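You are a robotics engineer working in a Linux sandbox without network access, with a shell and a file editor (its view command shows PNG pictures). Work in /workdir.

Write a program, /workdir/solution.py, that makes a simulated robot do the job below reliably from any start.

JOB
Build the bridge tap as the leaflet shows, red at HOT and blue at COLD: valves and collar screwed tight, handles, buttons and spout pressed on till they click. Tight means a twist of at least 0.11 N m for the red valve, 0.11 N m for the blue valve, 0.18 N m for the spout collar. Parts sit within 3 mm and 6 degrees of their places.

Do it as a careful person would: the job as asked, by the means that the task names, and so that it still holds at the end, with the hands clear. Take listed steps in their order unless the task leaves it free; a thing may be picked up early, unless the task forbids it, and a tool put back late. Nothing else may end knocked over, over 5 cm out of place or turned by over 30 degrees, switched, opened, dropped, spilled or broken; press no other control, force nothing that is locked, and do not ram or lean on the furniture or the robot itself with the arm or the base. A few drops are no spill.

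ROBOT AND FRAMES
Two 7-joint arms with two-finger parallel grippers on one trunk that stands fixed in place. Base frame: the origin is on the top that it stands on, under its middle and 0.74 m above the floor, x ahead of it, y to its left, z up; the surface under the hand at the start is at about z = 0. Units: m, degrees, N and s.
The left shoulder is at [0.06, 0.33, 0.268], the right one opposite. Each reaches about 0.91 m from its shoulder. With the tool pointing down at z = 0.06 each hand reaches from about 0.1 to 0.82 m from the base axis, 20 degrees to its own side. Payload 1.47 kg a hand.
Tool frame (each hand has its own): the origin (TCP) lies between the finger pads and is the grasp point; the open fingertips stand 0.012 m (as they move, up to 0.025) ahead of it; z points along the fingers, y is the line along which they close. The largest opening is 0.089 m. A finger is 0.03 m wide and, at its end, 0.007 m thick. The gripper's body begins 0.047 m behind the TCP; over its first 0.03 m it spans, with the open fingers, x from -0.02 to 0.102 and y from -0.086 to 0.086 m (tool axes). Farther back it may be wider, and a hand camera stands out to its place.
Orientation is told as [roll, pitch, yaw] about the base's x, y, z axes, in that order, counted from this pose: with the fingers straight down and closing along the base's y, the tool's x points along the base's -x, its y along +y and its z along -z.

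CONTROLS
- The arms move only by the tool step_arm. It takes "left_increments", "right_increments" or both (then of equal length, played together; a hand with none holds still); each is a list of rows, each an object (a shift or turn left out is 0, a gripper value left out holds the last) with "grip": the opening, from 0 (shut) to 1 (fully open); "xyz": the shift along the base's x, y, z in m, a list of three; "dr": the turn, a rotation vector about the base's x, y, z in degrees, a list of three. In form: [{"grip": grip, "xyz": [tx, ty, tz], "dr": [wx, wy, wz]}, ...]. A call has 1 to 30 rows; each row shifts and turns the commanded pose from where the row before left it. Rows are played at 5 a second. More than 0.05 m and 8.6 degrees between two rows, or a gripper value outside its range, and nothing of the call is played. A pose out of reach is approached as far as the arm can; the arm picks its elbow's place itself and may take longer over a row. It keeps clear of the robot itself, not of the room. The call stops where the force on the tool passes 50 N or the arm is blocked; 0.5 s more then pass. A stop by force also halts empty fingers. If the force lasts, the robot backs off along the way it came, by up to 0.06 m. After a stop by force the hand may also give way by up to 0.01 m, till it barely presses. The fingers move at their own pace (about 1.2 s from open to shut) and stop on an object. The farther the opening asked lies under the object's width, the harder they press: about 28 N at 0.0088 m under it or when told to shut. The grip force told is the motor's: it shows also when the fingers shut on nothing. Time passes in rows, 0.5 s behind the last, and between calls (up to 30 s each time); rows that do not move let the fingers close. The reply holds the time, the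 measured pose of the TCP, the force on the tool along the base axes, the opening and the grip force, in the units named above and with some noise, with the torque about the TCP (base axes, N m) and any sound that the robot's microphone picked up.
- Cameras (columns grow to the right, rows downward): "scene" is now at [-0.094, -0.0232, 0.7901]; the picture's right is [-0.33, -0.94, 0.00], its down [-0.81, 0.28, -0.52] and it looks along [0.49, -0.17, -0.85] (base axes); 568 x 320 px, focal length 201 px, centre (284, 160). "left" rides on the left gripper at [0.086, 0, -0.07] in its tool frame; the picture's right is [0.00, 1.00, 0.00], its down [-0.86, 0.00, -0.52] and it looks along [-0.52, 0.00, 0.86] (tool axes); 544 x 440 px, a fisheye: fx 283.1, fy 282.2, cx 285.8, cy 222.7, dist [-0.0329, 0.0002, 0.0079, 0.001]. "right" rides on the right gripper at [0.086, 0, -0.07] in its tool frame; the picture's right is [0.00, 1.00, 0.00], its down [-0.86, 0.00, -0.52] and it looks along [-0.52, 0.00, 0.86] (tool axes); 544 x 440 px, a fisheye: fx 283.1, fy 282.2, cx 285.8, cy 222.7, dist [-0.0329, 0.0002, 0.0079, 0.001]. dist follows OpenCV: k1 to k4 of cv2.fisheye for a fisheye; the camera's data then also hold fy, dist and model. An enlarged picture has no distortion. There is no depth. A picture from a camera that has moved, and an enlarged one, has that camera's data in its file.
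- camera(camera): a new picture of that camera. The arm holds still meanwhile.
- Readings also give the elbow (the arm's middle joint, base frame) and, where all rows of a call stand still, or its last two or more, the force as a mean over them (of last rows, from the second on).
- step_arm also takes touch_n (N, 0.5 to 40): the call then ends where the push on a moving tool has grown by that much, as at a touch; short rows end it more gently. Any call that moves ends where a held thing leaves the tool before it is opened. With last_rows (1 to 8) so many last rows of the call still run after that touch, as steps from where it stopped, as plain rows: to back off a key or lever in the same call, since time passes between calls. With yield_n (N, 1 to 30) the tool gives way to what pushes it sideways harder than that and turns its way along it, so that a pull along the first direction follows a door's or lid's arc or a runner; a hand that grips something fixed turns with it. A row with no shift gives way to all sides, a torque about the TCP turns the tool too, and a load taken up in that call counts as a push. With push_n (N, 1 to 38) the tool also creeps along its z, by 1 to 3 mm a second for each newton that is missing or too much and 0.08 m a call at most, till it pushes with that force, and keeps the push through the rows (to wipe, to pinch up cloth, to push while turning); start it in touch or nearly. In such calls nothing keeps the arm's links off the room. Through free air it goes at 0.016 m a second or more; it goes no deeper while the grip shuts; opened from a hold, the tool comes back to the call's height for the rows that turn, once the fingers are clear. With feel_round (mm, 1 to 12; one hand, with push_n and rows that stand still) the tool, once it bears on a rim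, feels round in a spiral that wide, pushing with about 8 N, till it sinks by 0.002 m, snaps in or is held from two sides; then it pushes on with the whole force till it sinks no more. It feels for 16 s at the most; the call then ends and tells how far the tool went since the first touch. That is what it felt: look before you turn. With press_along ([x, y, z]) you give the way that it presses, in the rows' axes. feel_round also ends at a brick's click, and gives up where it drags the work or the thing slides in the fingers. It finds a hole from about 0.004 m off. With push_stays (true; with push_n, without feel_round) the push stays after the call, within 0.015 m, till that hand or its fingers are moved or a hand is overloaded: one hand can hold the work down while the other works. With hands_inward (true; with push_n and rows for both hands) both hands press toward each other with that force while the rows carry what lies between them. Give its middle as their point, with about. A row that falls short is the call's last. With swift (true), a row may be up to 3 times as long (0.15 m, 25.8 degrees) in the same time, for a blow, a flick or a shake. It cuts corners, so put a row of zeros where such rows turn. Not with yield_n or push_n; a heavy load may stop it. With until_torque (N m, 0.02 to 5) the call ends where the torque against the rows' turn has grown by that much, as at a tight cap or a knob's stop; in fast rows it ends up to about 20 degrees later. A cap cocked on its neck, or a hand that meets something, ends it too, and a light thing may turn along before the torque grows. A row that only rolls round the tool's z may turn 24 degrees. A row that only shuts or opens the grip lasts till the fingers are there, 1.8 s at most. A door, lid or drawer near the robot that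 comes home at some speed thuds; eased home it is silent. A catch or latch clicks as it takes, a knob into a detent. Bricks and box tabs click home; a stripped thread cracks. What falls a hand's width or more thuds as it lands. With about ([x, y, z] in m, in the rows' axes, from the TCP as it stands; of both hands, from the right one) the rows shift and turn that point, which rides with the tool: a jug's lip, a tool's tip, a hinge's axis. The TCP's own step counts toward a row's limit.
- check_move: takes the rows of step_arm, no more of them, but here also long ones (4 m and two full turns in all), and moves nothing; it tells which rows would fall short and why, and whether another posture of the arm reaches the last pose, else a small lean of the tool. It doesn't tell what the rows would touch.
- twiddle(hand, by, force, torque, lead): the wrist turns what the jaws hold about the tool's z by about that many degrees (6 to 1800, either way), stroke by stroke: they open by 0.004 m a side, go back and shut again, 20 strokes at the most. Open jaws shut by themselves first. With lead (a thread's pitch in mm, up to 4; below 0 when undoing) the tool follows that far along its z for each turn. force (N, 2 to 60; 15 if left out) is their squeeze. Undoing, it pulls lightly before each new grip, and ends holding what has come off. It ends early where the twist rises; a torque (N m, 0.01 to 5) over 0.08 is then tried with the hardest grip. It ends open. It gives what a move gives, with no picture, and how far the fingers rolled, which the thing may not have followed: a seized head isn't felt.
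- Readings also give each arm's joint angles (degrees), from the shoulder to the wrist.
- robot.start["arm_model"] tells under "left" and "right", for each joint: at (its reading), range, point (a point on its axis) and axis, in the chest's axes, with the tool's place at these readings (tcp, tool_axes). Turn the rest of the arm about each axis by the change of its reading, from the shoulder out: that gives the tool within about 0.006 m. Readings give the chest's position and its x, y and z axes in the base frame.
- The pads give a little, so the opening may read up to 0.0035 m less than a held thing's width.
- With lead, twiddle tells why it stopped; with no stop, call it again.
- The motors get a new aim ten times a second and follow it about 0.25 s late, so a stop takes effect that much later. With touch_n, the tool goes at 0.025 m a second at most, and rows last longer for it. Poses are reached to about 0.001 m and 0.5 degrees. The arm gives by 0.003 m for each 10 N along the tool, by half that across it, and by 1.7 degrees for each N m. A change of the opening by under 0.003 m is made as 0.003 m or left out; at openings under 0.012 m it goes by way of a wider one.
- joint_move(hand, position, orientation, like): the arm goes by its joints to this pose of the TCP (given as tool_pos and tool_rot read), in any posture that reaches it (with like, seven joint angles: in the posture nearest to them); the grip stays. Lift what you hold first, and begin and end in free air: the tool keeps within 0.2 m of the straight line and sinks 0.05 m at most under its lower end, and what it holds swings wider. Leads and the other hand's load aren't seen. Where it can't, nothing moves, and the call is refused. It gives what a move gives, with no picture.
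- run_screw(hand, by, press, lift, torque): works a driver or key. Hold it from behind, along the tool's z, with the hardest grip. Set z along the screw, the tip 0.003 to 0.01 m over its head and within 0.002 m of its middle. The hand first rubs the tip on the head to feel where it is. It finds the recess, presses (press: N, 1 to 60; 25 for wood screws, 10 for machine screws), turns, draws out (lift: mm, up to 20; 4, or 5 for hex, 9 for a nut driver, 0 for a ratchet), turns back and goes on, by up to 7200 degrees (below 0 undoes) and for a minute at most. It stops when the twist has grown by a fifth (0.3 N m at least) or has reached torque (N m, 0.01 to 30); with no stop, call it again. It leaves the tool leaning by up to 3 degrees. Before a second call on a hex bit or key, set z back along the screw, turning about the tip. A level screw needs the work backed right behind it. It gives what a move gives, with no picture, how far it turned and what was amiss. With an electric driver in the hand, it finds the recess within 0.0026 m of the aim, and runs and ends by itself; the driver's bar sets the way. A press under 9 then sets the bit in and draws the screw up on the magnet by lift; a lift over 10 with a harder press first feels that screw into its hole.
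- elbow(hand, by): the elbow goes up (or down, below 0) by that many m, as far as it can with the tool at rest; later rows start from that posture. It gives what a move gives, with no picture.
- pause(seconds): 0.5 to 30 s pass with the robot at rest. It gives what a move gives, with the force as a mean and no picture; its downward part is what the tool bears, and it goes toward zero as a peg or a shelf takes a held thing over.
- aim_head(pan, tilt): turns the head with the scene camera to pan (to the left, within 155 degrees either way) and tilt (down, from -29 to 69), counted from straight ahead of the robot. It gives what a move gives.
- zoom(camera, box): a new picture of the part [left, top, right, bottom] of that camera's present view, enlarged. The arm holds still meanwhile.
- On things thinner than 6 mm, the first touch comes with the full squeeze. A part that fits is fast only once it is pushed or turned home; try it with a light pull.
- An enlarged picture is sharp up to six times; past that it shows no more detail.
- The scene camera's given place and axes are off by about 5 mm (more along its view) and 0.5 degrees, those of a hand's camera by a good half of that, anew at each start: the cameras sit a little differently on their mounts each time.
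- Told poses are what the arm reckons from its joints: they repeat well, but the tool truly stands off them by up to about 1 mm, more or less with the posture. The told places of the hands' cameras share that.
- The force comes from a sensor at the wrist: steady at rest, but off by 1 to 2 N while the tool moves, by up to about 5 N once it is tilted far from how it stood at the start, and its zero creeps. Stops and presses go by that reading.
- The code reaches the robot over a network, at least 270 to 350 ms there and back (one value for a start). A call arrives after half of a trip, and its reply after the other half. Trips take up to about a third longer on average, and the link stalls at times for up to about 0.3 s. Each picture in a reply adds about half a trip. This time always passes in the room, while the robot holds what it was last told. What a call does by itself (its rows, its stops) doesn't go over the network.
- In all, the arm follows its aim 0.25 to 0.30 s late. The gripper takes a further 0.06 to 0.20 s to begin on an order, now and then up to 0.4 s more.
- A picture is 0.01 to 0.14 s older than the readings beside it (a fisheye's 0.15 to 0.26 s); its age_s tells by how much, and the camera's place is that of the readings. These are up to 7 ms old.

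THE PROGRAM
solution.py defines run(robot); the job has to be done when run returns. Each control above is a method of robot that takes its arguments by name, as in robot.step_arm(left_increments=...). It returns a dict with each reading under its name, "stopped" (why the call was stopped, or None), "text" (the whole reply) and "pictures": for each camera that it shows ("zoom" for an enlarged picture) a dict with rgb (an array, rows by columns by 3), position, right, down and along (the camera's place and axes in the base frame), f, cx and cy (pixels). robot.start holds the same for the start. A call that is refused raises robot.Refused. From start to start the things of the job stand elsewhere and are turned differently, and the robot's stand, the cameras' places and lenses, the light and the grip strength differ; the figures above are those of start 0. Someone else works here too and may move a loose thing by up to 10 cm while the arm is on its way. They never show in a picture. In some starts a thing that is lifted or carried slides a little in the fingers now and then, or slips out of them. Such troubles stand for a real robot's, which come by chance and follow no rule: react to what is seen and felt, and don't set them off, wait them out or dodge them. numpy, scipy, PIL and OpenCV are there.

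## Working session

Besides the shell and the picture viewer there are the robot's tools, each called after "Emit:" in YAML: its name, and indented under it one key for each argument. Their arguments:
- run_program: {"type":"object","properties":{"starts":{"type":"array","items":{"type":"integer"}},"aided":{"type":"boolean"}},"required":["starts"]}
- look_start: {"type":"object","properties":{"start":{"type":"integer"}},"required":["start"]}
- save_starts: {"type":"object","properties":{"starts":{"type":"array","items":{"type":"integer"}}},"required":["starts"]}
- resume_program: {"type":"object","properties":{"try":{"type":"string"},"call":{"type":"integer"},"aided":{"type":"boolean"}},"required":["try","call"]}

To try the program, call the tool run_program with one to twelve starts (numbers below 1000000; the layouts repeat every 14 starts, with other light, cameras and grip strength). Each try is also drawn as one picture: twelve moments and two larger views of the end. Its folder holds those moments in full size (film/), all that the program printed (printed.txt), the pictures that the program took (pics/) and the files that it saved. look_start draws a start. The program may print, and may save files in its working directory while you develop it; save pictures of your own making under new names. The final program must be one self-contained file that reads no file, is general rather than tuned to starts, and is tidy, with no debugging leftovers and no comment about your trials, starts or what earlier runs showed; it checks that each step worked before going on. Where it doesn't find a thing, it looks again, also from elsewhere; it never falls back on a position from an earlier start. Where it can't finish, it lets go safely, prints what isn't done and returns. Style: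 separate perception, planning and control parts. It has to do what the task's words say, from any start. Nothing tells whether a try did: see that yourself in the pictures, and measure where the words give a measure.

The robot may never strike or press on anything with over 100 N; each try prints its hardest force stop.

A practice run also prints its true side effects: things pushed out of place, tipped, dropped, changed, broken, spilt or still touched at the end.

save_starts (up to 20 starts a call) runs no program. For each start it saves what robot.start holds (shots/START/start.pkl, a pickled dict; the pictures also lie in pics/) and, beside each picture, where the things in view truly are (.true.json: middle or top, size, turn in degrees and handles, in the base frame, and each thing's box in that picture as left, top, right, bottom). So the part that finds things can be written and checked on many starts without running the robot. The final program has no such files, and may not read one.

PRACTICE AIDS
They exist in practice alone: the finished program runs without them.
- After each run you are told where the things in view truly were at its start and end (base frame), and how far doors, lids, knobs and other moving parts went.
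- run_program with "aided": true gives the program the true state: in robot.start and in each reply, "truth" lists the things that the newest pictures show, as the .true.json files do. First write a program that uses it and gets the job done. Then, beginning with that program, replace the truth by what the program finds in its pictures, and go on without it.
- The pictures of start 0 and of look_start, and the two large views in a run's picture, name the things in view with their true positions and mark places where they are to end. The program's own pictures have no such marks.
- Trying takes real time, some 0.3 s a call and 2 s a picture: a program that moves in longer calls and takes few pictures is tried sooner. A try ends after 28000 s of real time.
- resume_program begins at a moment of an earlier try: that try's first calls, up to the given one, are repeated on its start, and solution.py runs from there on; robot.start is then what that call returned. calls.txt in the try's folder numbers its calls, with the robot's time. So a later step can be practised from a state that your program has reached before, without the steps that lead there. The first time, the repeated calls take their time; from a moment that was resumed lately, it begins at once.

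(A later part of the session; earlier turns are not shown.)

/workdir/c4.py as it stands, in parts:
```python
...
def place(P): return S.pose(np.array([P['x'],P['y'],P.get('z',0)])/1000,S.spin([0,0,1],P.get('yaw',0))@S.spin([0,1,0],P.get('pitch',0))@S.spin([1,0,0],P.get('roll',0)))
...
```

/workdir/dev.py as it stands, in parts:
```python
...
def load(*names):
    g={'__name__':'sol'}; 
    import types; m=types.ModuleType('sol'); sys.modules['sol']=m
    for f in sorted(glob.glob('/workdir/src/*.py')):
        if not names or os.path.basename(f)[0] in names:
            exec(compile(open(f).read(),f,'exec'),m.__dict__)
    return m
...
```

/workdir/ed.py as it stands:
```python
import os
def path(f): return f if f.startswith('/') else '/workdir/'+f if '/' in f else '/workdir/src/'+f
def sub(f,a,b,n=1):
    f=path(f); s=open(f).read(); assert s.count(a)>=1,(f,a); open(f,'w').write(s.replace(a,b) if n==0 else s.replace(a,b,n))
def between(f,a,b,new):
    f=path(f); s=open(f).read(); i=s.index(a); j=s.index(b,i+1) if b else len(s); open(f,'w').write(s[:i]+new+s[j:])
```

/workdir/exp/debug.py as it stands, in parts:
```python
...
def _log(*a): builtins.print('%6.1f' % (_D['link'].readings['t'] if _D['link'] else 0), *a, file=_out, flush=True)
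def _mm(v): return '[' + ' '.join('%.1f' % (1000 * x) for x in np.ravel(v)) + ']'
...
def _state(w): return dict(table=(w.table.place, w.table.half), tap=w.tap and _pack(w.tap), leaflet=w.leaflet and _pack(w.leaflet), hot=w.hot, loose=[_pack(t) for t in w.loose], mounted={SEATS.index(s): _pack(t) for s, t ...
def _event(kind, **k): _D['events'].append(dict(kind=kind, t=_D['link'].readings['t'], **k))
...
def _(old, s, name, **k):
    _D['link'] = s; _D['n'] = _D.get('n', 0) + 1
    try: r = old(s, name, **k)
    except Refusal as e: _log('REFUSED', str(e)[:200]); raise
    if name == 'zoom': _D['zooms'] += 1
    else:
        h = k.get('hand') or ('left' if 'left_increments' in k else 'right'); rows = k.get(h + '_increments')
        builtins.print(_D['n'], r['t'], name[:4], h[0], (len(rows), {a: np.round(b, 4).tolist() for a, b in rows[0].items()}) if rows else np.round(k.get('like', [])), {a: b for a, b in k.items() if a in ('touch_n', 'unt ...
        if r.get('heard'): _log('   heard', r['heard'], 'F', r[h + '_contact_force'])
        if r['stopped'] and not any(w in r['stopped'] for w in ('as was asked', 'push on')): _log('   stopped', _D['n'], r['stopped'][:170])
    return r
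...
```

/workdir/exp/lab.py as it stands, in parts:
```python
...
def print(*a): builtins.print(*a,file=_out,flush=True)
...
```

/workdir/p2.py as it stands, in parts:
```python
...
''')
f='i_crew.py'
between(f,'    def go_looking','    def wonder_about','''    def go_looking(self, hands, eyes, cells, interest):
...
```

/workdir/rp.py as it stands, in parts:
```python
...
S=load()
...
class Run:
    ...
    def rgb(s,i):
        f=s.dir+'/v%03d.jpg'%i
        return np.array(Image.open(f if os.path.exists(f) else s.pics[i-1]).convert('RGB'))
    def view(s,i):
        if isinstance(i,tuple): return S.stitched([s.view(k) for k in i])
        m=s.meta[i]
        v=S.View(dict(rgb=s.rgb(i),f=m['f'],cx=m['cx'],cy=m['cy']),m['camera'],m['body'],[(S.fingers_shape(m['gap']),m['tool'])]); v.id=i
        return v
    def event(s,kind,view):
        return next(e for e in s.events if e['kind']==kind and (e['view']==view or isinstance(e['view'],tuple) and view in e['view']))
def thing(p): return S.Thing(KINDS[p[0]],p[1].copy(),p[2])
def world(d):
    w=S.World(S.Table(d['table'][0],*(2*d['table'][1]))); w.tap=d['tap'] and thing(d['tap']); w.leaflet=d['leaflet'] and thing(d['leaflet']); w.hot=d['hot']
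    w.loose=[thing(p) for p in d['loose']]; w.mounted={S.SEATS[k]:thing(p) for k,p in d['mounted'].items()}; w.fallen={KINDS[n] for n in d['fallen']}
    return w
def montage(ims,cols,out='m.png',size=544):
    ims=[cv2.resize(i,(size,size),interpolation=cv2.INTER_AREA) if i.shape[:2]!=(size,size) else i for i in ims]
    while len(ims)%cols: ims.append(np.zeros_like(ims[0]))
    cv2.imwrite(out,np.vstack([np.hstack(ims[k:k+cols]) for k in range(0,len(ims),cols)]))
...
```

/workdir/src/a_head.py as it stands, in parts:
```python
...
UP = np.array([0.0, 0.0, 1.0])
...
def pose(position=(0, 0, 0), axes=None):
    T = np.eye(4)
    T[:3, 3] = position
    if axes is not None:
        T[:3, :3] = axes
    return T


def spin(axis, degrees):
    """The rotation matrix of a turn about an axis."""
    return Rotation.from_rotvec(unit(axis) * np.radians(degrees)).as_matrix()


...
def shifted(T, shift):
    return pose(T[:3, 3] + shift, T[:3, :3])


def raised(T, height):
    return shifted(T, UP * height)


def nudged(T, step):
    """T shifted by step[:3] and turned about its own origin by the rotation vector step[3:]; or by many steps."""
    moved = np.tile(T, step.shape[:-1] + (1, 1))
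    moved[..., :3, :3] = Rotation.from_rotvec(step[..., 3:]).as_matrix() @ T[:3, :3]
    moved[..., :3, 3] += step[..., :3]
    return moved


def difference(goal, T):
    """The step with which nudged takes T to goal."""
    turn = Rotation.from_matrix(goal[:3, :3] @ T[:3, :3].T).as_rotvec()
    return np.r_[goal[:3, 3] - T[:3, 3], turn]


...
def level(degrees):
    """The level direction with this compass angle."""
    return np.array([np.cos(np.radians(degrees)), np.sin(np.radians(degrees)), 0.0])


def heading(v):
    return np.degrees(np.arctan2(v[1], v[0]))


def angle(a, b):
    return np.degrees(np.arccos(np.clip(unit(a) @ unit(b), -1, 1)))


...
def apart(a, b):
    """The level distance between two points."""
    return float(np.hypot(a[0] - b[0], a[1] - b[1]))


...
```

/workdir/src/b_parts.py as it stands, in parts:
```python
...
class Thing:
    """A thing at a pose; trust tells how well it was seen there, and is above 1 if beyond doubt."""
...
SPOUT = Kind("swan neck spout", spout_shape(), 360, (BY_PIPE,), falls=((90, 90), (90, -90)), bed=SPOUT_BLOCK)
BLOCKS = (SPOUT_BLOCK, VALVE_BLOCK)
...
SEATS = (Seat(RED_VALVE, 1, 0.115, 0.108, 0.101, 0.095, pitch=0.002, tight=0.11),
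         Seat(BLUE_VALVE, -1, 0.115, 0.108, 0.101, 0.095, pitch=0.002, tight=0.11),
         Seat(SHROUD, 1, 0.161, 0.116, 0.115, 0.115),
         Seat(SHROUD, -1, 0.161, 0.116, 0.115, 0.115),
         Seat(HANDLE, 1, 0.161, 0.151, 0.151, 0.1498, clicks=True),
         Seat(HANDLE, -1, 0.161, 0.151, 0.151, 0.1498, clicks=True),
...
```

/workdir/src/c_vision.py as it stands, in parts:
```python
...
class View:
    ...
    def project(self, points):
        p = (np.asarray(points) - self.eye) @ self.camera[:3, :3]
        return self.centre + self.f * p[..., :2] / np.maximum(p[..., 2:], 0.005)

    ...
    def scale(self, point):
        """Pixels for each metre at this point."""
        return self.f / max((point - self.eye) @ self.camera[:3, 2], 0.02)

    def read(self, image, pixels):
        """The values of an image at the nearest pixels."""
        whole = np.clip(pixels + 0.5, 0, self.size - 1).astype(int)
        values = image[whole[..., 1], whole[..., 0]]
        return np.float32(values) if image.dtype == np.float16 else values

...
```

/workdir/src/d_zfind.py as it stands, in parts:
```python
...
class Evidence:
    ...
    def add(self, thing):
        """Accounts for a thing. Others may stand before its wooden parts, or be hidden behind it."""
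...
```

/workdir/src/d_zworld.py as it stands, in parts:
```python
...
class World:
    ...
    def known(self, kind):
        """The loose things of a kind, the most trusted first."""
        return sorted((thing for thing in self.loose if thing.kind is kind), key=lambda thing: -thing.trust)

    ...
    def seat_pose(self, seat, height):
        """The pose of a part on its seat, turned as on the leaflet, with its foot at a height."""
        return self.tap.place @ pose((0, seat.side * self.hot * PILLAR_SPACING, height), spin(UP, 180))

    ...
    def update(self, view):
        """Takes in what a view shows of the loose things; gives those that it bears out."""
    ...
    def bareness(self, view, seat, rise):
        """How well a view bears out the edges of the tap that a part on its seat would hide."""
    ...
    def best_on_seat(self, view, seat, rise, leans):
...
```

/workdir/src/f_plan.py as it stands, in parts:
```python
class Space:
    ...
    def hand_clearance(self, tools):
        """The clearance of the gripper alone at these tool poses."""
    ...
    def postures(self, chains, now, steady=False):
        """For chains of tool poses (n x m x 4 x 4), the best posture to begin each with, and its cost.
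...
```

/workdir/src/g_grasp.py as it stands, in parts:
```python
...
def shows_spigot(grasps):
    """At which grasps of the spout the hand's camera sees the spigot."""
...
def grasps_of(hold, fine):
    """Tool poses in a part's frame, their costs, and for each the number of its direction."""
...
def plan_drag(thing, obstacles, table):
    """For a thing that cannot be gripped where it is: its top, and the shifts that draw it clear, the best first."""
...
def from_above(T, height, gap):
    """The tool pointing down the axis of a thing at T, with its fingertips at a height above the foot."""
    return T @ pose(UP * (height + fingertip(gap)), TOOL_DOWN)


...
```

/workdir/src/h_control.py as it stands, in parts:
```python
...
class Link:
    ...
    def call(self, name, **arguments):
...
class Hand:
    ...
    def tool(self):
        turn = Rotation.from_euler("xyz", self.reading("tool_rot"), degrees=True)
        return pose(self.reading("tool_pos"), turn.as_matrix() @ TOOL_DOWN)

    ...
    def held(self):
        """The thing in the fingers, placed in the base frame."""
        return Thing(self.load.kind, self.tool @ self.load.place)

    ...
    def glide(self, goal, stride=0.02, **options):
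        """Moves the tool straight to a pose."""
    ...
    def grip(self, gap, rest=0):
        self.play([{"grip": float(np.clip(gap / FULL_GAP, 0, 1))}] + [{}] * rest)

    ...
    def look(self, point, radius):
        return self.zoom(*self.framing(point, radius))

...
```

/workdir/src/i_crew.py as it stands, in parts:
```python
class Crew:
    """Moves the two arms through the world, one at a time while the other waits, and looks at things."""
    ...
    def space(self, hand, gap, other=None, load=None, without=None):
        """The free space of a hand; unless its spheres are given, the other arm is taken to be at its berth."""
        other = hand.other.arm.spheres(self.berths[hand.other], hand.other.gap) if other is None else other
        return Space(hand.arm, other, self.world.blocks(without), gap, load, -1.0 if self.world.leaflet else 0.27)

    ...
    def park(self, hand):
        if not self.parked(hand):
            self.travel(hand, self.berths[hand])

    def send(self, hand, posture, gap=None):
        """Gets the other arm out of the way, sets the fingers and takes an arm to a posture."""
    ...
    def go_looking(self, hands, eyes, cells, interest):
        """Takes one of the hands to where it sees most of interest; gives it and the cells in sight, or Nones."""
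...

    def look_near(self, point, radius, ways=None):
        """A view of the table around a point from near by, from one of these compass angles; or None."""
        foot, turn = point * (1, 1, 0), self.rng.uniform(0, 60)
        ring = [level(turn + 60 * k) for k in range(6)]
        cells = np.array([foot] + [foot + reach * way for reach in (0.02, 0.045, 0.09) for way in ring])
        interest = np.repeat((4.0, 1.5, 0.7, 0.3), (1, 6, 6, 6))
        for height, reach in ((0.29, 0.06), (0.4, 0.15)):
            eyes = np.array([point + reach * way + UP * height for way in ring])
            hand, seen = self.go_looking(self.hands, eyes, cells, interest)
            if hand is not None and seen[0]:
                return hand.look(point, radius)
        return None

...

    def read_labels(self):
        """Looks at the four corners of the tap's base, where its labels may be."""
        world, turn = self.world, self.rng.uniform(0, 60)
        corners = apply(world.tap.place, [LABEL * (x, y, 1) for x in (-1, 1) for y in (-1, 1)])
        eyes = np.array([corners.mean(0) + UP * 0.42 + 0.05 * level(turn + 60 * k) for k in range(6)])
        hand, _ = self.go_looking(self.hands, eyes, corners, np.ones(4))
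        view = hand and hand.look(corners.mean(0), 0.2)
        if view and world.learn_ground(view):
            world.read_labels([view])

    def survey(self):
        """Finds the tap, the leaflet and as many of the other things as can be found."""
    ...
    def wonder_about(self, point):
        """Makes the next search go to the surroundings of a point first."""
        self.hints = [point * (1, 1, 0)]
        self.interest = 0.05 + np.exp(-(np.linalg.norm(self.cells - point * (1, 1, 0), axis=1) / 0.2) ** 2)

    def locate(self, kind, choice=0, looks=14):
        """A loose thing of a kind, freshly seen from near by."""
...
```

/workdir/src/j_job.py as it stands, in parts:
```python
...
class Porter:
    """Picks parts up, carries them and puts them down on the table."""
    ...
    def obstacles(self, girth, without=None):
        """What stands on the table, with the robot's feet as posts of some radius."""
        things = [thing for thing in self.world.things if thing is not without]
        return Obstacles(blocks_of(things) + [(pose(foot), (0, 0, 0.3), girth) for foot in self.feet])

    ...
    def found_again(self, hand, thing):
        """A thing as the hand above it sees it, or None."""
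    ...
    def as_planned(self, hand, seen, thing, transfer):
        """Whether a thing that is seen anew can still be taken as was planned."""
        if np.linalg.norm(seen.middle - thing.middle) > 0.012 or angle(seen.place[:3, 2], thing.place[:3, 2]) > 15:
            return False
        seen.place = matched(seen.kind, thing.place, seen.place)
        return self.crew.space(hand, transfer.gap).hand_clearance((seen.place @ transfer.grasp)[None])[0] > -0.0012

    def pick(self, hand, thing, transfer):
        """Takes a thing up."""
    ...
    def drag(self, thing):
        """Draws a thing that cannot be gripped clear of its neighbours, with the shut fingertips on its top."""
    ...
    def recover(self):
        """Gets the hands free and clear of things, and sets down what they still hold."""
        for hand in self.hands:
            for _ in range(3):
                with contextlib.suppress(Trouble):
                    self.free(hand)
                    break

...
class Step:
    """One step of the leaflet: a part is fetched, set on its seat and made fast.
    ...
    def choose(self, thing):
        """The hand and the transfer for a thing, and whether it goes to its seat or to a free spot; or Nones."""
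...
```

```bash
cd /workdir && export OMP_NUM_THREADS=1 OPENBLAS_NUM_THREADS=1; grep swan o2.txt | cut -c13-48 | paste - - -; cat > t32.py <<'E'
from rp import *; import types,time
np.set_printoptions(precision=3,suppress=True,linewidth=220)
r=Run('026_start9'); crew=S.Crew(types.SimpleNamespace(start=pickle.load(open('shots/9/start.pkl','rb')))); crew.world=w=world(r.event('update',17)['world'])
for h in crew.hands: h.link.readings[h.side+'_joint angles']=list(crew.berths[h])
p=S.Porter(crew); th=w.known(S.RED_VALVE)[0]; st=S.Step(p,S.SEATS[0]); t=time.time(); print(st.choose(th)[0],time.time()-t)
top,shifts=S.plan_drag(th,p.obstacles(0.07,th),w.table); print(top,[round(S.heading(s)) for s in shifts])
for shift in shifts:
    tools=[S.from_above(S.pose(top+off*shift,S.spin(S.UP,turn)),0.001,0) for off in (0,0.12) for turn in range(0,360,30)]
    print([crew.space(h,0,without=th).postures([[S.raised(T,S.HOVER),T,S.shifted(T,shift)] for T in tools],h.joints)[1].min() for h in crew.hands])
g,c,ways=S.grasps_of(S.BY_PIPE,False); ok=S.shows_spigot(g)
for fr in range(4): print(fr,[(t,int(100*ok[ways==fr*24+k].mean())) for k,t in enumerate(range(-165,181,15)) if (ways==fr*24+k).any() and abs(t)<=90])
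E
python3 t32.py
```

```text
[ 0.72 -0.42] r D 1.3 13/15 4s [ -2 	[ 0.22 -0.47] r D 1.5 28/30 5s [-11 	[ 0.32 -0.67] r D 1.8 13/15 3s [ -28
[ 0.62 -0.56] r D 1.2 13/15 3s [ -15	[ 0.36 -0.43] r D 1.1 28/30 5s [ -4 	[ 0.26 -0.58] r D 1.4 28/30 4s [-34 
[ 0.38 -0.39] l D 1.6 28/30 6s [ 56 	[ 0.37 -0.63] r D 1.3 13/15 3s [ -38	[ 0.73 -0.44] r D 2.1 28/30 3s [ 34 
[ 0.36 -0.62] r D 1.3 13/15 3s [-35 	[ 0.36 -0.46] r D 1.7 28/30 5s [ -8 	[ 0.26 -0.69] r D 1.5 13/15 4s [ -57
[ 0.39 -0.63] r D 1.4 13/15 4s [ -40	[ 0.33 -0.61] r D 1.6 13/15 5s [ -38	
None 6.690142631530762
[ 0.16  -0.078  0.024] [-165, 180, -150, 165, -135, 150]
[np.float64(0.4728380423877921), np.float64(1.4428928571431945)]
[np.float64(0.4745873579213631), np.float64(1.3942061142786983)]
[np.float64(0.4725259030917275), np.float64(1.486953919650689)]
[np.float64(0.492734552441815), np.float64(1.346101228681991)]
[np.float64(0.47367530401662244), np.float64(1.5210746666159)]
[np.float64(0.5099973242887083), np.float64(1.319598724402648)]
0 [(-90, 53), (-75, 53), (-60, 63), (-45, 86), (-30, 81), (-15, 55), (0, 10), (15, 0), (30, 0), (45, 0), (60, 0), (75, 0), (90, 0)]
1 [(-90, 53), (-75, 56), (-60, 73), (-45, 98), (-30, 97), (-15, 56), (0, 9), (15, 0), (30, 0), (45, 0), (60, 0), (75, 0), (90, 4)]
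2 [(-90, 53), (-75, 55), (-60, 50), (-45, 24), (-30, 0), (-15, 0), (0, 0), (15, 0), (30, 0), (45, 0), (60, 0), (75, 0), (90, 4)]
3 [(-90, 53), (-75, 56), (-60, 73), (-45, 98), (-30, 97), (-15, 56), (0, 9), (15, 0), (30, 0), (45, 0), (60, 0), (75, 0), (90, 4)]
```

```bash
cd /workdir && export OMP_NUM_THREADS=1 OPENBLAS_NUM_THREADS=1; cat > t33.py <<'E'
from rp import *
leans=[np.radians(lean)*S.level(way) for lean in (9,18,27) for way in range(0,360,30)]
for n in sys.argv[2:]:
    r=Run('%s_start%s'%(sys.argv[1],n)); out=[]
    for e in r.events:
        if e['kind']=='on_seat' and 'button' in S.SEATS[e['seat']].name:
            w=world(e['world']); v=r.view(e['view']); seat=S.SEATS[e['seat']]
            t,s=w.best_on_seat(v,seat,e['rise'],[np.zeros(3)]); b=w.bareness(v,seat,e['rise']); t2,s2=w.best_on_seat(v,seat,e['rise'],leans)
            out.append('%d:%.0f/%.0f/%.0f z%.0f a%.0f'%(e['view'],s*100,b*100,s2*100,t.place[2,3]*1000,S.angle(t2.place[:3,2],S.UP)))
    print(n,' | '.join(out[:13]),flush=True)
E
python3 t33.py 026 0 1 3 4 10 2 5
```

```text
0 86:64/25/70 z169 a18 | 87:65/26/74 z169 a18 | 88:82/11/77 z167 a17 | 94:69/35/73 z169 a18 | 95:70/34/75 z169 a18 | 96:82/21/81 z167 a9
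1 63:60/18/76 z169 a26 | 64:69/22/72 z169 a18 | 65:84/17/79 z167 a9 | 71:86/12/81 z168 a8 | 72:86/13/83 z168 a9 | 73:87/12/83 z166 a9
3 93:60/25/71 z166 a17 | 94:56/25/66 z166 a17 | 95:63/27/68 z168 a17 | 96:65/26/81 z167 a18 | 97:65/29/79 z167 a19 | 98:80/17/80 z168 a9 | 99:74/18/77 z168 a9 | 100:76/16/76 z167 a8 | 101:77/14/76 z167 a9 | 107:78/20/75 z168 a9 | 108:79/18/78 z169 a9 | 109:79/13/77 z167 a9
4 70:61/23/62 z166 a18 | 71:62/21/64 z166 a9 | 72:62/21/70 z166 a17 | 73:64/25/78 z169 a18 | 74:65/25/81 z169 a18 | 75:86/12/81 z168 a9 | 76:84/14/82 z168 a9 | 77:85/13/81 z168 a9 | 78:87/11/85 z167 a9 | 84:83/25/76 z168 a9 | 85:83/22/76 z168 a9 | 86:85/18/79 z166 a16
10 69:82/12/81 z168 a9 | 70:83/16/84 z168 a9 | 71:85/12/82 z167 a17 | 77:71/30/74 z169 a9 | 78:71/29/73 z169 a17 | 79:85/12/80 z166 a9 | 80:85/11/80 z167 a9 | 81:84/11/80 z167 a9 | 82:81/17/81 z167 a8 | 83:82/15/81 z167 a8 | 84:82/16/81 z167 a8 | 85:82/17/82 z167 a8 | 86:82/16/81 z167 a8
2 87:77/24/77 z168 a8 | 88:75/25/79 z168 a8 | 89:77/24/79 z167 a8 | 92:21/71/66 z164 a28 | 101:17/55/43 z165 a27 | 102:18/57/61 z164 a26 | 121:17/65/61 z164 a28 | 175:34/73/63 z172 a28 | 226:24/70/57 z163 a26 | 277:30/61/61 z164 a27
5 74:83/23/81 z168 a9 | 75:85/24/82 z168 a9 | 76:85/22/86 z166 a10 | 82:79/17/72 z167 a9 | 83:78/17/81 z167 a8 | 84:79/17/74 z166 a9
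```

```bash
cd /workdir && export OMP_NUM_THREADS=1 OPENBLAS_NUM_THREADS=1; cat > crop.py <<'E'
"""crop.py RUN views... : close crops around the seat / held thing"""
from rp import *
ims=[]; R=float(os.environ.get('R',0.022))
for x in sys.argv[1:]:
    if not x.isdigit(): r=Run(x); continue
    i=int(x); v=r.view(i); ev=[e for e in r.events if e['view']==i]; e=ev[-1]
    if e['kind']=='held': p=thing(e['thing']).middle
    else: s=S.SEATS[e['seat']]; p=world(e['world']).seat_pose(s,s.mouth+0.004)[:3,3]
    c=v.project(p).astype(int); h=int(R*v.scale(p)); im=cv2.copyMakeBorder(v.rgb[...,::-1],400,400,400,400,0)[c[1]-h+400:c[1]+h+400,c[0]-h+400:c[0]+h+400]
    im=cv2.resize(im,(260,260)); cv2.putText(im,x,(5,20),0,0.7,(0,255,255),2); ims.append(im)
montage(ims,min(5,len(ims)),size=260)
E
python3 crop.py 026_start4 69 70 72 73 75 026_start3 92 93 95 97 98; grep -E "button|CLICK|pressed|lower|TROUBLE" runs/026_start4/out.txt | sed -n '/red index/,/blue index/p' | cut -c1-120| grep -v view
```

```text
 758.7 ===== red index button at HOT call 446
 794.9  lower l steps 0 foot [231.4 40.9 169.5] off [0.1 -0.2 1.0] F [ 0.5 -0.2  0.9]
 833.0  NO CLICK [231.6 40.2 212.6] [ 1.3 -0.6  1.6]
 834.5 TROUBLE the red index button at HOT did not click ['install', 'press'] call 500
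 878.2  NO CLICK [234.1 39.8 210.4] [ 0.5  0.4 -0.8]
 880.5 TROUBLE the red index button at HOT did not click ['install', 'press'] call 531
 909.5  pressed [231.7 39.8 207.2] [ 0.7  0.2 -0.3]
 911.0 ===== blue index button at COLD call 552
```

View /workdir/m.png

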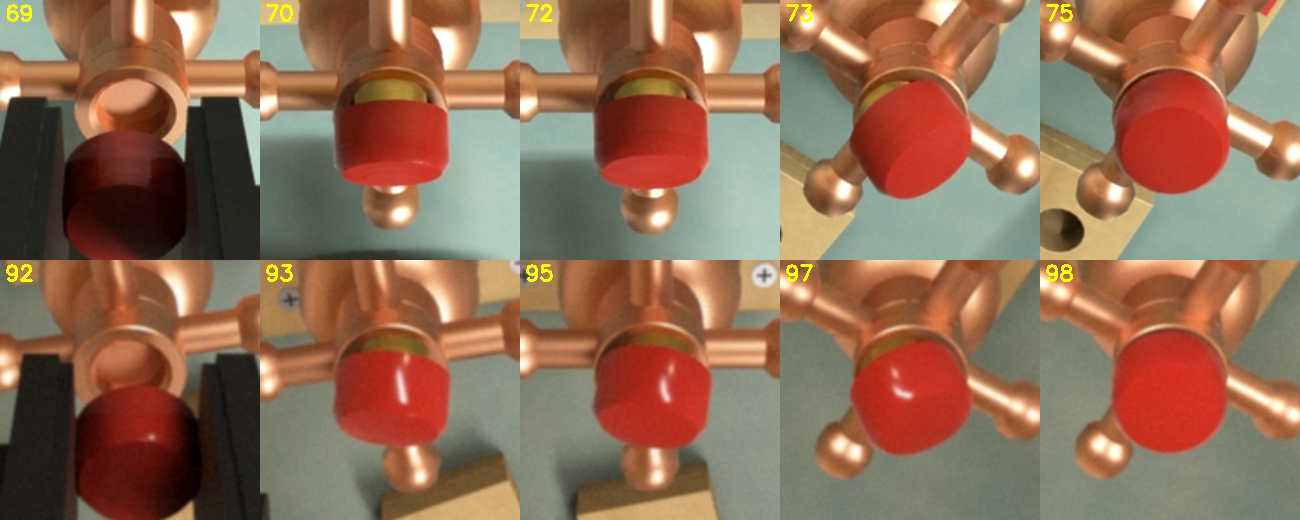

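```bash
cd /workdir && cat > p4.py <<'E'
from ed import *
between('i_crew.py','    def look_near','    def read_labels','''    def look_near(self, hands, point, radius, offsets):
        """A view of what is within a radius of a point on the table, from one of these offsets; or None."""
        foot = point * (1, 1, 0)
        cells = np.array([foot] + [foot + share * radius * level(way) for share in (0.15, 0.33, 0.65)
                                   for way in range(0, 360, 60)])
        hand, seen = self.go_looking(hands, point + offsets, cells, np.repeat((4.0, 1.5, 0.7, 0.3), (1, 6, 6, 6)))
        return hand.look(point, radius) if hand and seen[0] else None

    def inspect(self, point):
        """The loose things that are seen around a point from near by."""
        ring = np.array([level(way) for way in self.rng.uniform(0, 60) + np.arange(0, 360, 60)])
        for height, reach in ((0.29, 0.06), (0.4, 0.15)):
            view = self.look_near(self.hands, point, 0.14, reach * ring + UP * height)
            if view:
                return self.world.update(view)
        return []

    def look_round(self, point, radius):
        """Views of what is within a radius of a point on the table, from up to three sides."""
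        views = []
        for side in self.rng.uniform(0, 120) + np.array([0, 120, 240]):
            offsets = np.array([(height + radius) * (UP + 0.55 * level(side + off))
                                for height in (0.15, 0.24) for off in (0, -35, 35)])
            views.append(self.look_near(self.hands, point, radius, offsets))
        return [view for view in views if view]

''')
E
PYTHONPATH=/workdir python3 p4.py; cat > exp/drops.py <<'E'


def _run(robot):
    crew = Crew(robot); crew.survey(); porter = Porter(crew); w = crew.world; _D['world'] = w
    rng = np.random.default_rng(int(abs(crew.hands[0].tool[0, 3]) * 1e4)); done = []
    def truth(kind, near):
        for cam in ('scene', 'left', 'right'):
            for t in crew.link.call('camera', camera=cam)['truth']:
                c = np.array(t['centre'])
                if t['name'] == kind.name and all(apart(c, o.middle) > 0.012 for o in w.known(kind)): return t
    for k in list(rng.permutation(10)) + [10]:
        seat = SEATS[k]; kind = seat.kind; _D['seat'] = seat; st = Step(porter, seat); _log('=====', seat.name); _D['troubles'] = 0
        try:
            thing = next((t for t in w.known(kind) if all(apart(t.middle, p) > 0.02 for p in done)), None)
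            if thing is None: continue
            hand, tr, direct = st.choose(thing)
            if hand is None: porter.drag(thing); thing = crew.locate(kind); hand, tr, direct = st.choose(thing)
            crew.send(hand, tr.posture, tr.gap); seen = porter.found_again(hand, thing)
            if not (seen and porter.as_planned(hand, seen, thing, tr)): continue
            porter.pick(hand, seen, tr); mode = rng.choice(['low', 'low', 'high'])
            if mode == 'high':
                goal = pose(hand.tool[:3, 3] * (1, 1, 0) + UP * rng.uniform(0.2, 0.3) + (kind is SPOUT) * UP * 0.08, hand.tool[:3, :3]); hand.glide(goal)
                u = rng.uniform(0.2, 1); goal = shifted(goal, (w.seat_pose(seat, 0)[:3, 3] - goal[:3, 3]) * (1, 1, 0) * u)
                if kind is not SPOUT and crew.space(hand, hand.gap).hand_clearance(nudged(hand.tool, np.outer(np.linspace(0, 1, 9), difference(goal, hand.tool)))).min() > 0.02 and apart(goal[:3, 3], hand.tool[:3, 3]) < 0.3: hand.glide(goal)
            for _ in range(10):
                goal = nudged(hand.tool, np.r_[0, 0, 0, np.radians(rng.uniform(10, 40)) * level(rng.uniform(0, 360))])
                if crew.space(hand, hand.gap + 0.01).postures([[hand.tool, goal]], hand.joints)[1][0] < 9: hand.glide(goal); break
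            at = hand.held.middle; hand.load = None; hand.grip(hand.gap + 0.012, rest=10); crew.park(hand)
            t = truth(kind, at); _log('DROPPED', mode, _mm(at), t and (_mm(t['centre']), t.get('tilt'), t.get('yaw'), t.get('foot_top_z')))
            if t is None or t['centre'][2] < -0.05: continue
            c = np.array(t['centre']); done.append(c); w.fallen.add(kind); before = _state(w)
            if kind.count == 1:
                crew.wonder_about(at)
                try: got = crew.locate(kind, looks=7); _log('LOCATED', _mm(got.middle - c), 'tilt %.0f trust %.2f' % (angle(got.place[:3, 2], UP), got.trust))
                except Trouble as e: _log('NOT LOCATED')
            w.loose = [o for o in w.loose if apart(o.middle, c) > 0.015 or o.kind in BLOCKS]; before = _state(w)
            views = crew.look_round(c + rng.normal(0, 0.004, 3), kind.shape.radius + 0.035)
            t = next((x for x in crew.link.readings['truth'] if x['name'] == kind.name and apart(x['centre'], c) < 0.03), t)
            _event('fallen', view=tuple(v.id for v in views), world=before, name=kind.name, truth=t)
            w.loose.append(Thing(kind, pose(c - kind.shape.middle), 1.2))
        except Trouble as e:
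            porter.recover()
E
python3 - <<'E'
import re
s=open('/workdir/exp/debug.py').read()
s=s.replace("    if name == 'zoom': _D['zooms'] += 1\n","    if name == 'zoom': _D['zooms'] += 1\n    elif name == 'camera': pass\n")
open('/workdir/exp/debug.py','w').write(s)
E
./mk.sh exp/debug.py exp/drops.py; df -h /workdir | tail -1; du -sh runs
```

```text
/dev/vda        252G  3.4G   78G   5% /
1.9G	runs
```

Emit:
run_program:
  starts: [1,2,3,5,8,9,10,12]
  aided: true

```text
start 1: the program ran to its end; ended at 647 s after 349 calls; force stops 0; side effects: none; picture: runs/029_start1/film.png
truly, at the start (base frame, m): valve shroud middle [0.108, -0.185, 0.016], turned 39.0 degrees; valve shroud middle [0.371, -0.097, 0.016], turned 42.0 degrees; nylon bush middle [0.535, -0.325, 0.013], turned 41.0 degrees; red valve middle [0.113, 0.092, 0.012], turned -107.0 degrees; cross handle middle [0.226, 0.371, 0.011], turned -83.0 degrees; red index button middle [0.299, 0.042, 0.008], turned -1.0 degrees; blue valve middle [0.115, 0.192, 0.012], turned -179.0 degrees; cross handle middle [0.379, 0.111, 0.011], turned 74.0 degrees; blue index button middle [0.291, 0.095, 0.008], turned -177.0 degrees; spout collar middle [0.305, -0.199, 0.013], turned 147.0 degrees; swan neck spout middle [0.219, -0.471, 0.092], turned -35.0 degrees; leaflet middle [0.573, 0.011, 0.133], turned -81.0 degrees; spout block middle [0.231, -0.453, 0.02], turned -35.0 degrees; valve block middle [0.2, 0.2, 0.01], turned -90.0 degrees
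truly, at the end (base frame, m):

start 2: the program ran to its end; ended at 960 s after 465 calls; force stops 0; side effects: bt shroud0 on the floor; bt collar on the floor; bt shroud0 was dropped, not set down; bt cold was dropped, not set down; bt spout was dropped, not set down; bt collar was dropped, not set down; picture: runs/029_start2/film.png
truly, at the start (base frame, m): valve shroud middle [0.189, -0.573, 0.016], turned 59.0 degrees; valve shroud middle [0.388, -0.447, 0.016], turned 158.0 degrees; nylon bush middle [0.188, -0.452, 0.013], turned 63.0 degrees; red valve middle [0.12, 0.01, 0.012], turned -49.0 degrees; cross handle middle [0.203, 0.194, 0.011], turned 30.0 degrees; red index button middle [0.396, -0.056, 0.008], turned 78.0 degrees; blue valve middle [0.18, 0.077, 0.012], turned 78.0 degrees; cross handle middle [0.382, 0.031, 0.011], turned 180.0 degrees; blue index button middle [0.28, -0.018, 0.008], turned -91.0 degrees; spout collar middle [0.307, -0.355, 0.013], turned -40.0 degrees; swan neck spout middle [0.32, -0.667, 0.092], turned 29.0 degrees; spout block middle [0.309, -0.648, 0.02], turned 29.0 degrees; valve block middle [0.202, 0.005, 0.01], turned -100.0 degrees; leaflet middle [0.57, -0.151, 0.133], turned -92.0 degrees
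truly, at the end (base frame, m): valve shroud middle [0.574, -11.957, -0.721], turned -92.0 degrees; valve shroud middle [0.41, -0.433, 0.016], turned 145.0 degrees; nylon bush middle [0.188, -0.452, 0.013], turned 63.0 degrees; red valve middle [0.061, 0.037, 0.012], turned -175.0 degrees; cross handle middle [0.348, 0.327, 0.011], turned 1.0 degrees; red index button middle [0.334, -0.003, 0.008], turned -69.0 degrees; blue valve middle [-0.055, -0.223, 0.012], turned -125.0 degrees; cross handle middle [0.406, 0.02, 0.011], turned -141.0 degrees; blue index button middle [0.206, 0.033, 0.021], turned -32.0 degrees; spout collar middle [0.224, -1.712, -0.719], turned -95.0 degrees; swan neck spout middle [0.327, -0.601, 0.012], turned -158.0 degrees; spout block middle [0.308, -0.648, 0.02], turned 29.0 degrees

start 3: the program ran to its end; ended at 663 s after 348 calls; force stops 0; side effects: none; picture: runs/029_start3/film.png
truly, at the start (base frame, m): valve shroud middle [0.39, -0.142, 0.016], turned -138.0 degrees; valve shroud middle [0.599, -0.341, 0.016], turned 57.0 degrees; nylon bush middle [0.421, -0.445, 0.013], turned -55.0 degrees; red valve middle [0.223, -0.179, 0.012], turned 111.0 degrees; cross handle middle [0.028, -0.208, 0.011], turned 84.0 degrees; red index button middle [0.314, -0.072, 0.008], turned -61.0 degrees; blue valve middle [0.141, -0.056, 0.012], turned 37.0 degrees; cross handle middle [0.171, 0.032, 0.011], turned 55.0 degrees; blue index button middle [0.213, -0.066, 0.008], turned 149.0 degrees; spout collar middle [0.52, -0.412, 0.013], turned -120.0 degrees; swan neck spout middle [0.618, -0.562, 0.092], turned 23.0 degrees; leaflet middle [0.575, -0.031, 0.133], turned -28.0 degrees; valve block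 middle [0.133, -0.108, 0.01], turned -32.0 degrees
truly, at the end (base frame, m):

start 5: the program ran to its end; ended at 505 s after 275 calls; force stops 0; side effects: bt spout on the floor; picture: runs/029_start5/film.png
truly, at the start (base frame, m): valve shroud middle [0.006, -0.539, 0.016], turned -163.0 degrees; valve shroud middle [0.056, -0.176, 0.016], turned 7.0 degrees; nylon bush middle [0.389, -0.366, 0.013], turned 46.0 degrees; red valve middle [0.212, 0.037, 0.041], turned -95.0 degrees; cross handle middle [0.095, 0.207, 0.011], turned 19.0 degrees; red index button middle [0.28, 0.078, 0.008], turned -87.0 degrees; blue valve middle [0.127, 0.092, 0.012], turned 116.0 degrees; cross handle middle [0.457, 0.145, 0.011], turned 69.0 degrees; blue index button middle [0.406, 0.072, 0.008], turned -68.0 degrees; spout collar middle [0.292, -0.344, 0.013], turned -136.0 degrees; swan neck spout middle [0.262, -0.579, 0.092], turned -21.0 degrees; spout block middle [0.27, -0.558, 0.02], turned -21.0 degrees; leaflet middle [0.548, -0.243, 0.133], turned -93.0 degrees; valve block middle [0.214, 0.065, 0.01], turned -95.0 degrees
truly, at the end (base frame, m):

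start 8: the program ran to its end; ended at 666 s after 353 calls; force stops 0; side effects: bt shroud0 on the floor; bt bush on the floor; bt spout on the floor; bt shroud1 was dropped, not set down; bt shroud0 was dropped, not set down; bt hot was dropped, not set down; picture: runs/029_start8/film.png
truly, at the start (base frame, m): valve shroud middle [0.469, -0.286, 0.016], turned 77.0 degrees; valve shroud middle [0.563, -0.299, 0.016], turned -111.0 degrees; nylon bush middle [0.367, -0.61, 0.013], turned 139.0 degrees; red valve middle [0.186, -0.214, 0.012], turned 123.0 degrees; cross handle middle [0.013, -0.197, 0.011], turned -112.0 degrees; red index button middle [0.308, -0.02, 0.008], turned 40.0 degrees; blue valve middle [0.087, -0.152, 0.041], turned -36.0 degrees; cross handle middle [0.137, 0.053, 0.011], turned 90.0 degrees; blue index button middle [0.116, -0.069, 0.008], turned 69.0 degrees; spout collar middle [0.444, -0.483, 0.013], turned -122.0 degrees; swan neck spout middle [0.732, -0.44, 0.092], turned 83.0 degrees; leaflet middle [0.549, -0.021, 0.133], turned -59.0 degrees; spout block middle [0.71, -0.437, 0.02], turned 83.0 degrees
truly, at the end (base frame, m): valve shroud middle [-1.943, 0.828, -0.721], turned 136.0 degrees; valve shroud middle [0.6, -0.425, 0.016], turned -166.0 degrees; nylon bush middle [0.551, -0.235, -0.726], turned 133.0 degrees; red valve middle [0.213, -0.144, 0.012], turned -102.0 degrees; cross handle middle [-0.003, -0.238, 0.011], turned -90.0 degrees; red index button middle [0.308, -0.02, 0.008], turned 40.0 degrees; blue valve middle [0.115, -0.261, 0.012], turned 89.0 degrees; cross handle middle [0.108, 0.141, 0.011], turned 89.0 degrees; blue index button middle [0.153, -0.082, 0.009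], turned -68.0 degrees; spout collar middle [0.478, -0.502, 0.013], turned -127.0 degrees; swan neck spout middle [0.702, -0.938, -0.728], turned 27.0 degrees

start 9: the program ran to its end; ended at 564 s after 317 calls; force stops 0; side effects: bt shroud0 is still touched; bt handle0 was dropped, not set down; bt collar was dropped, not set down; bt shroud0 was dropped, not set down; picture: runs/029_start9/film.png
truly, at the start (base frame, m): valve shroud middle [0.421, -0.497, 0.016], turned 9.0 degrees; valve shroud middle [0.09, -0.718, 0.016], turned 24.0 degrees; nylon bush middle [0.117, -0.629, 0.013], turned 83.0 degrees; red valve middle [0.161, -0.067, 0.014], turned -154.0 degrees; cross handle middle [0.221, 0.141, 0.011], turned -136.0 degrees; red index button middle [0.32, -0.152, 0.008], turned -61.0 degrees; blue valve middle [0.218, 0.003, 0.012], turned 15.0 degrees; cross handle middle [0.371, 0.081, 0.011], turned 64.0 degrees; blue index button middle [0.313, -0.004, 0.008], turned -74.0 degrees; spout collar middle [0.183, -0.48, 0.013], turned 55.0 degrees; swan neck spout middle [0.359, -0.621, 0.092], turned -34.0 degrees; leaflet middle [0.57, -0.216, 0.133], turned -109.0 degrees; valve block middle [0.18, -0.017, 0.01], turned -66.0 degrees; spout block middle [0.372, -0.603, 0.02], turned -34.0 degrees
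truly, at the end (base frame, m):

start 10: the program ran to its end; ended at 810 s after 430 calls; force stops 0; side effects: bt spout on the floor; picture: runs/029_start10/film.png
truly, at the start (base frame, m): valve shroud middle [0.161, -0.06, 0.016], turned 126.0 degrees; valve shroud middle [0.346, -0.181, 0.016], turned -164.0 degrees; nylon bush middle [0.155, -0.212, 0.013], turned -19.0 degrees; red valve middle [0.141, 0.142, 0.012], turned -26.0 degrees; cross handle middle [0.29, 0.396, 0.011], turned 110.0 degrees; red index button middle [0.141, 0.004, 0.008], turned 96.0 degrees; blue valve middle [0.275, 0.291, 0.012], turned 28.0 degrees; cross handle middle [0.407, 0.347, 0.011], turned 66.0 degrees; blue index button middle [0.354, 0.252, 0.008], turned -123.0 degrees; spout collar middle [0.199, -0.324, 0.013], turned -38.0 degrees; swan neck spout middle [0.356, -0.465, 0.092], turned 14.0 degrees; leaflet middle [0.556, -0.026, 0.133], turned -101.0 degrees; valve block middle [0.259, 0.223, 0.01], turned -67.0 degrees
truly, at the end (base frame, m): valve shroud middle [0.117, -0.069, 0.016], turned 119.0 degrees; valve shroud middle [0.369, -0.255, 0.016], turned -168.0 degrees; nylon bush middle [0.147, -0.31, 0.013], turned -7.0 degrees; red valve middle [0.183, 0.165, 0.012], turned -82.0 degrees; cross handle middle [0.271, 0.34, 0.011], turned -101.0 degrees; red index button middle [0.382, -0.204, 0.009], turned -39.0 degrees; blue valve middle [0.217, 0.389, 0.012], turned 54.0 degrees; cross handle middle [0.409, 0.352, 0.011], turned 62.0 degrees; blue index button middle [0.385, 0.205, 0.008], turned -124.0 degrees; spout collar middle [0.204, -0.319, 0.013], turned -35.0 degrees; swan neck spout middle [0.318, -0.838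, -0.728], turned 72.0 degrees; spout block middle [0.35, -0.444, 0.02], turned 15.0 degrees

start 12: the program ran to its end; ended at 816 s after 423 calls; force stops 0; side effects: none; picture: runs/029_start12/film.png
truly, at the start (base frame, m): valve shroud middle [0.116, -0.194, 0.016], turned 114.0 degrees; valve shroud middle [0.069, -0.529, 0.016], turned -103.0 degrees; nylon bush middle [0.122, -0.593, 0.013], turned -84.0 degrees; red valve middle [0.237, -0.079, 0.012], turned -110.0 degrees; cross handle middle [0.153, 0.192, 0.011], turned -176.0 degrees; red index button middle [0.313, -0.226, 0.008], turned -17.0 degrees; blue valve middle [0.144, 0.047, 0.012], turned 167.0 degrees; cross handle middle [0.356, 0.119, 0.011], turned -104.0 degrees; blue index button middle [0.279, 0.005, 0.008], turned -103.0 degrees; spout collar middle [0.377, -0.463, 0.013], turned -82.0 degrees; swan neck spout middle [0.388, -0.631, 0.092], turned 23.0 degrees; valve block middle [0.2, 0.0, 0.01], turned -90.0 degrees; leaflet middle [0.559, -0.264, 0.133], turned -91.0 degrees; spout block middle [0.38, -0.611, 0.02], turned 23.0 degrees
truly, at the end (base frame, m):
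```

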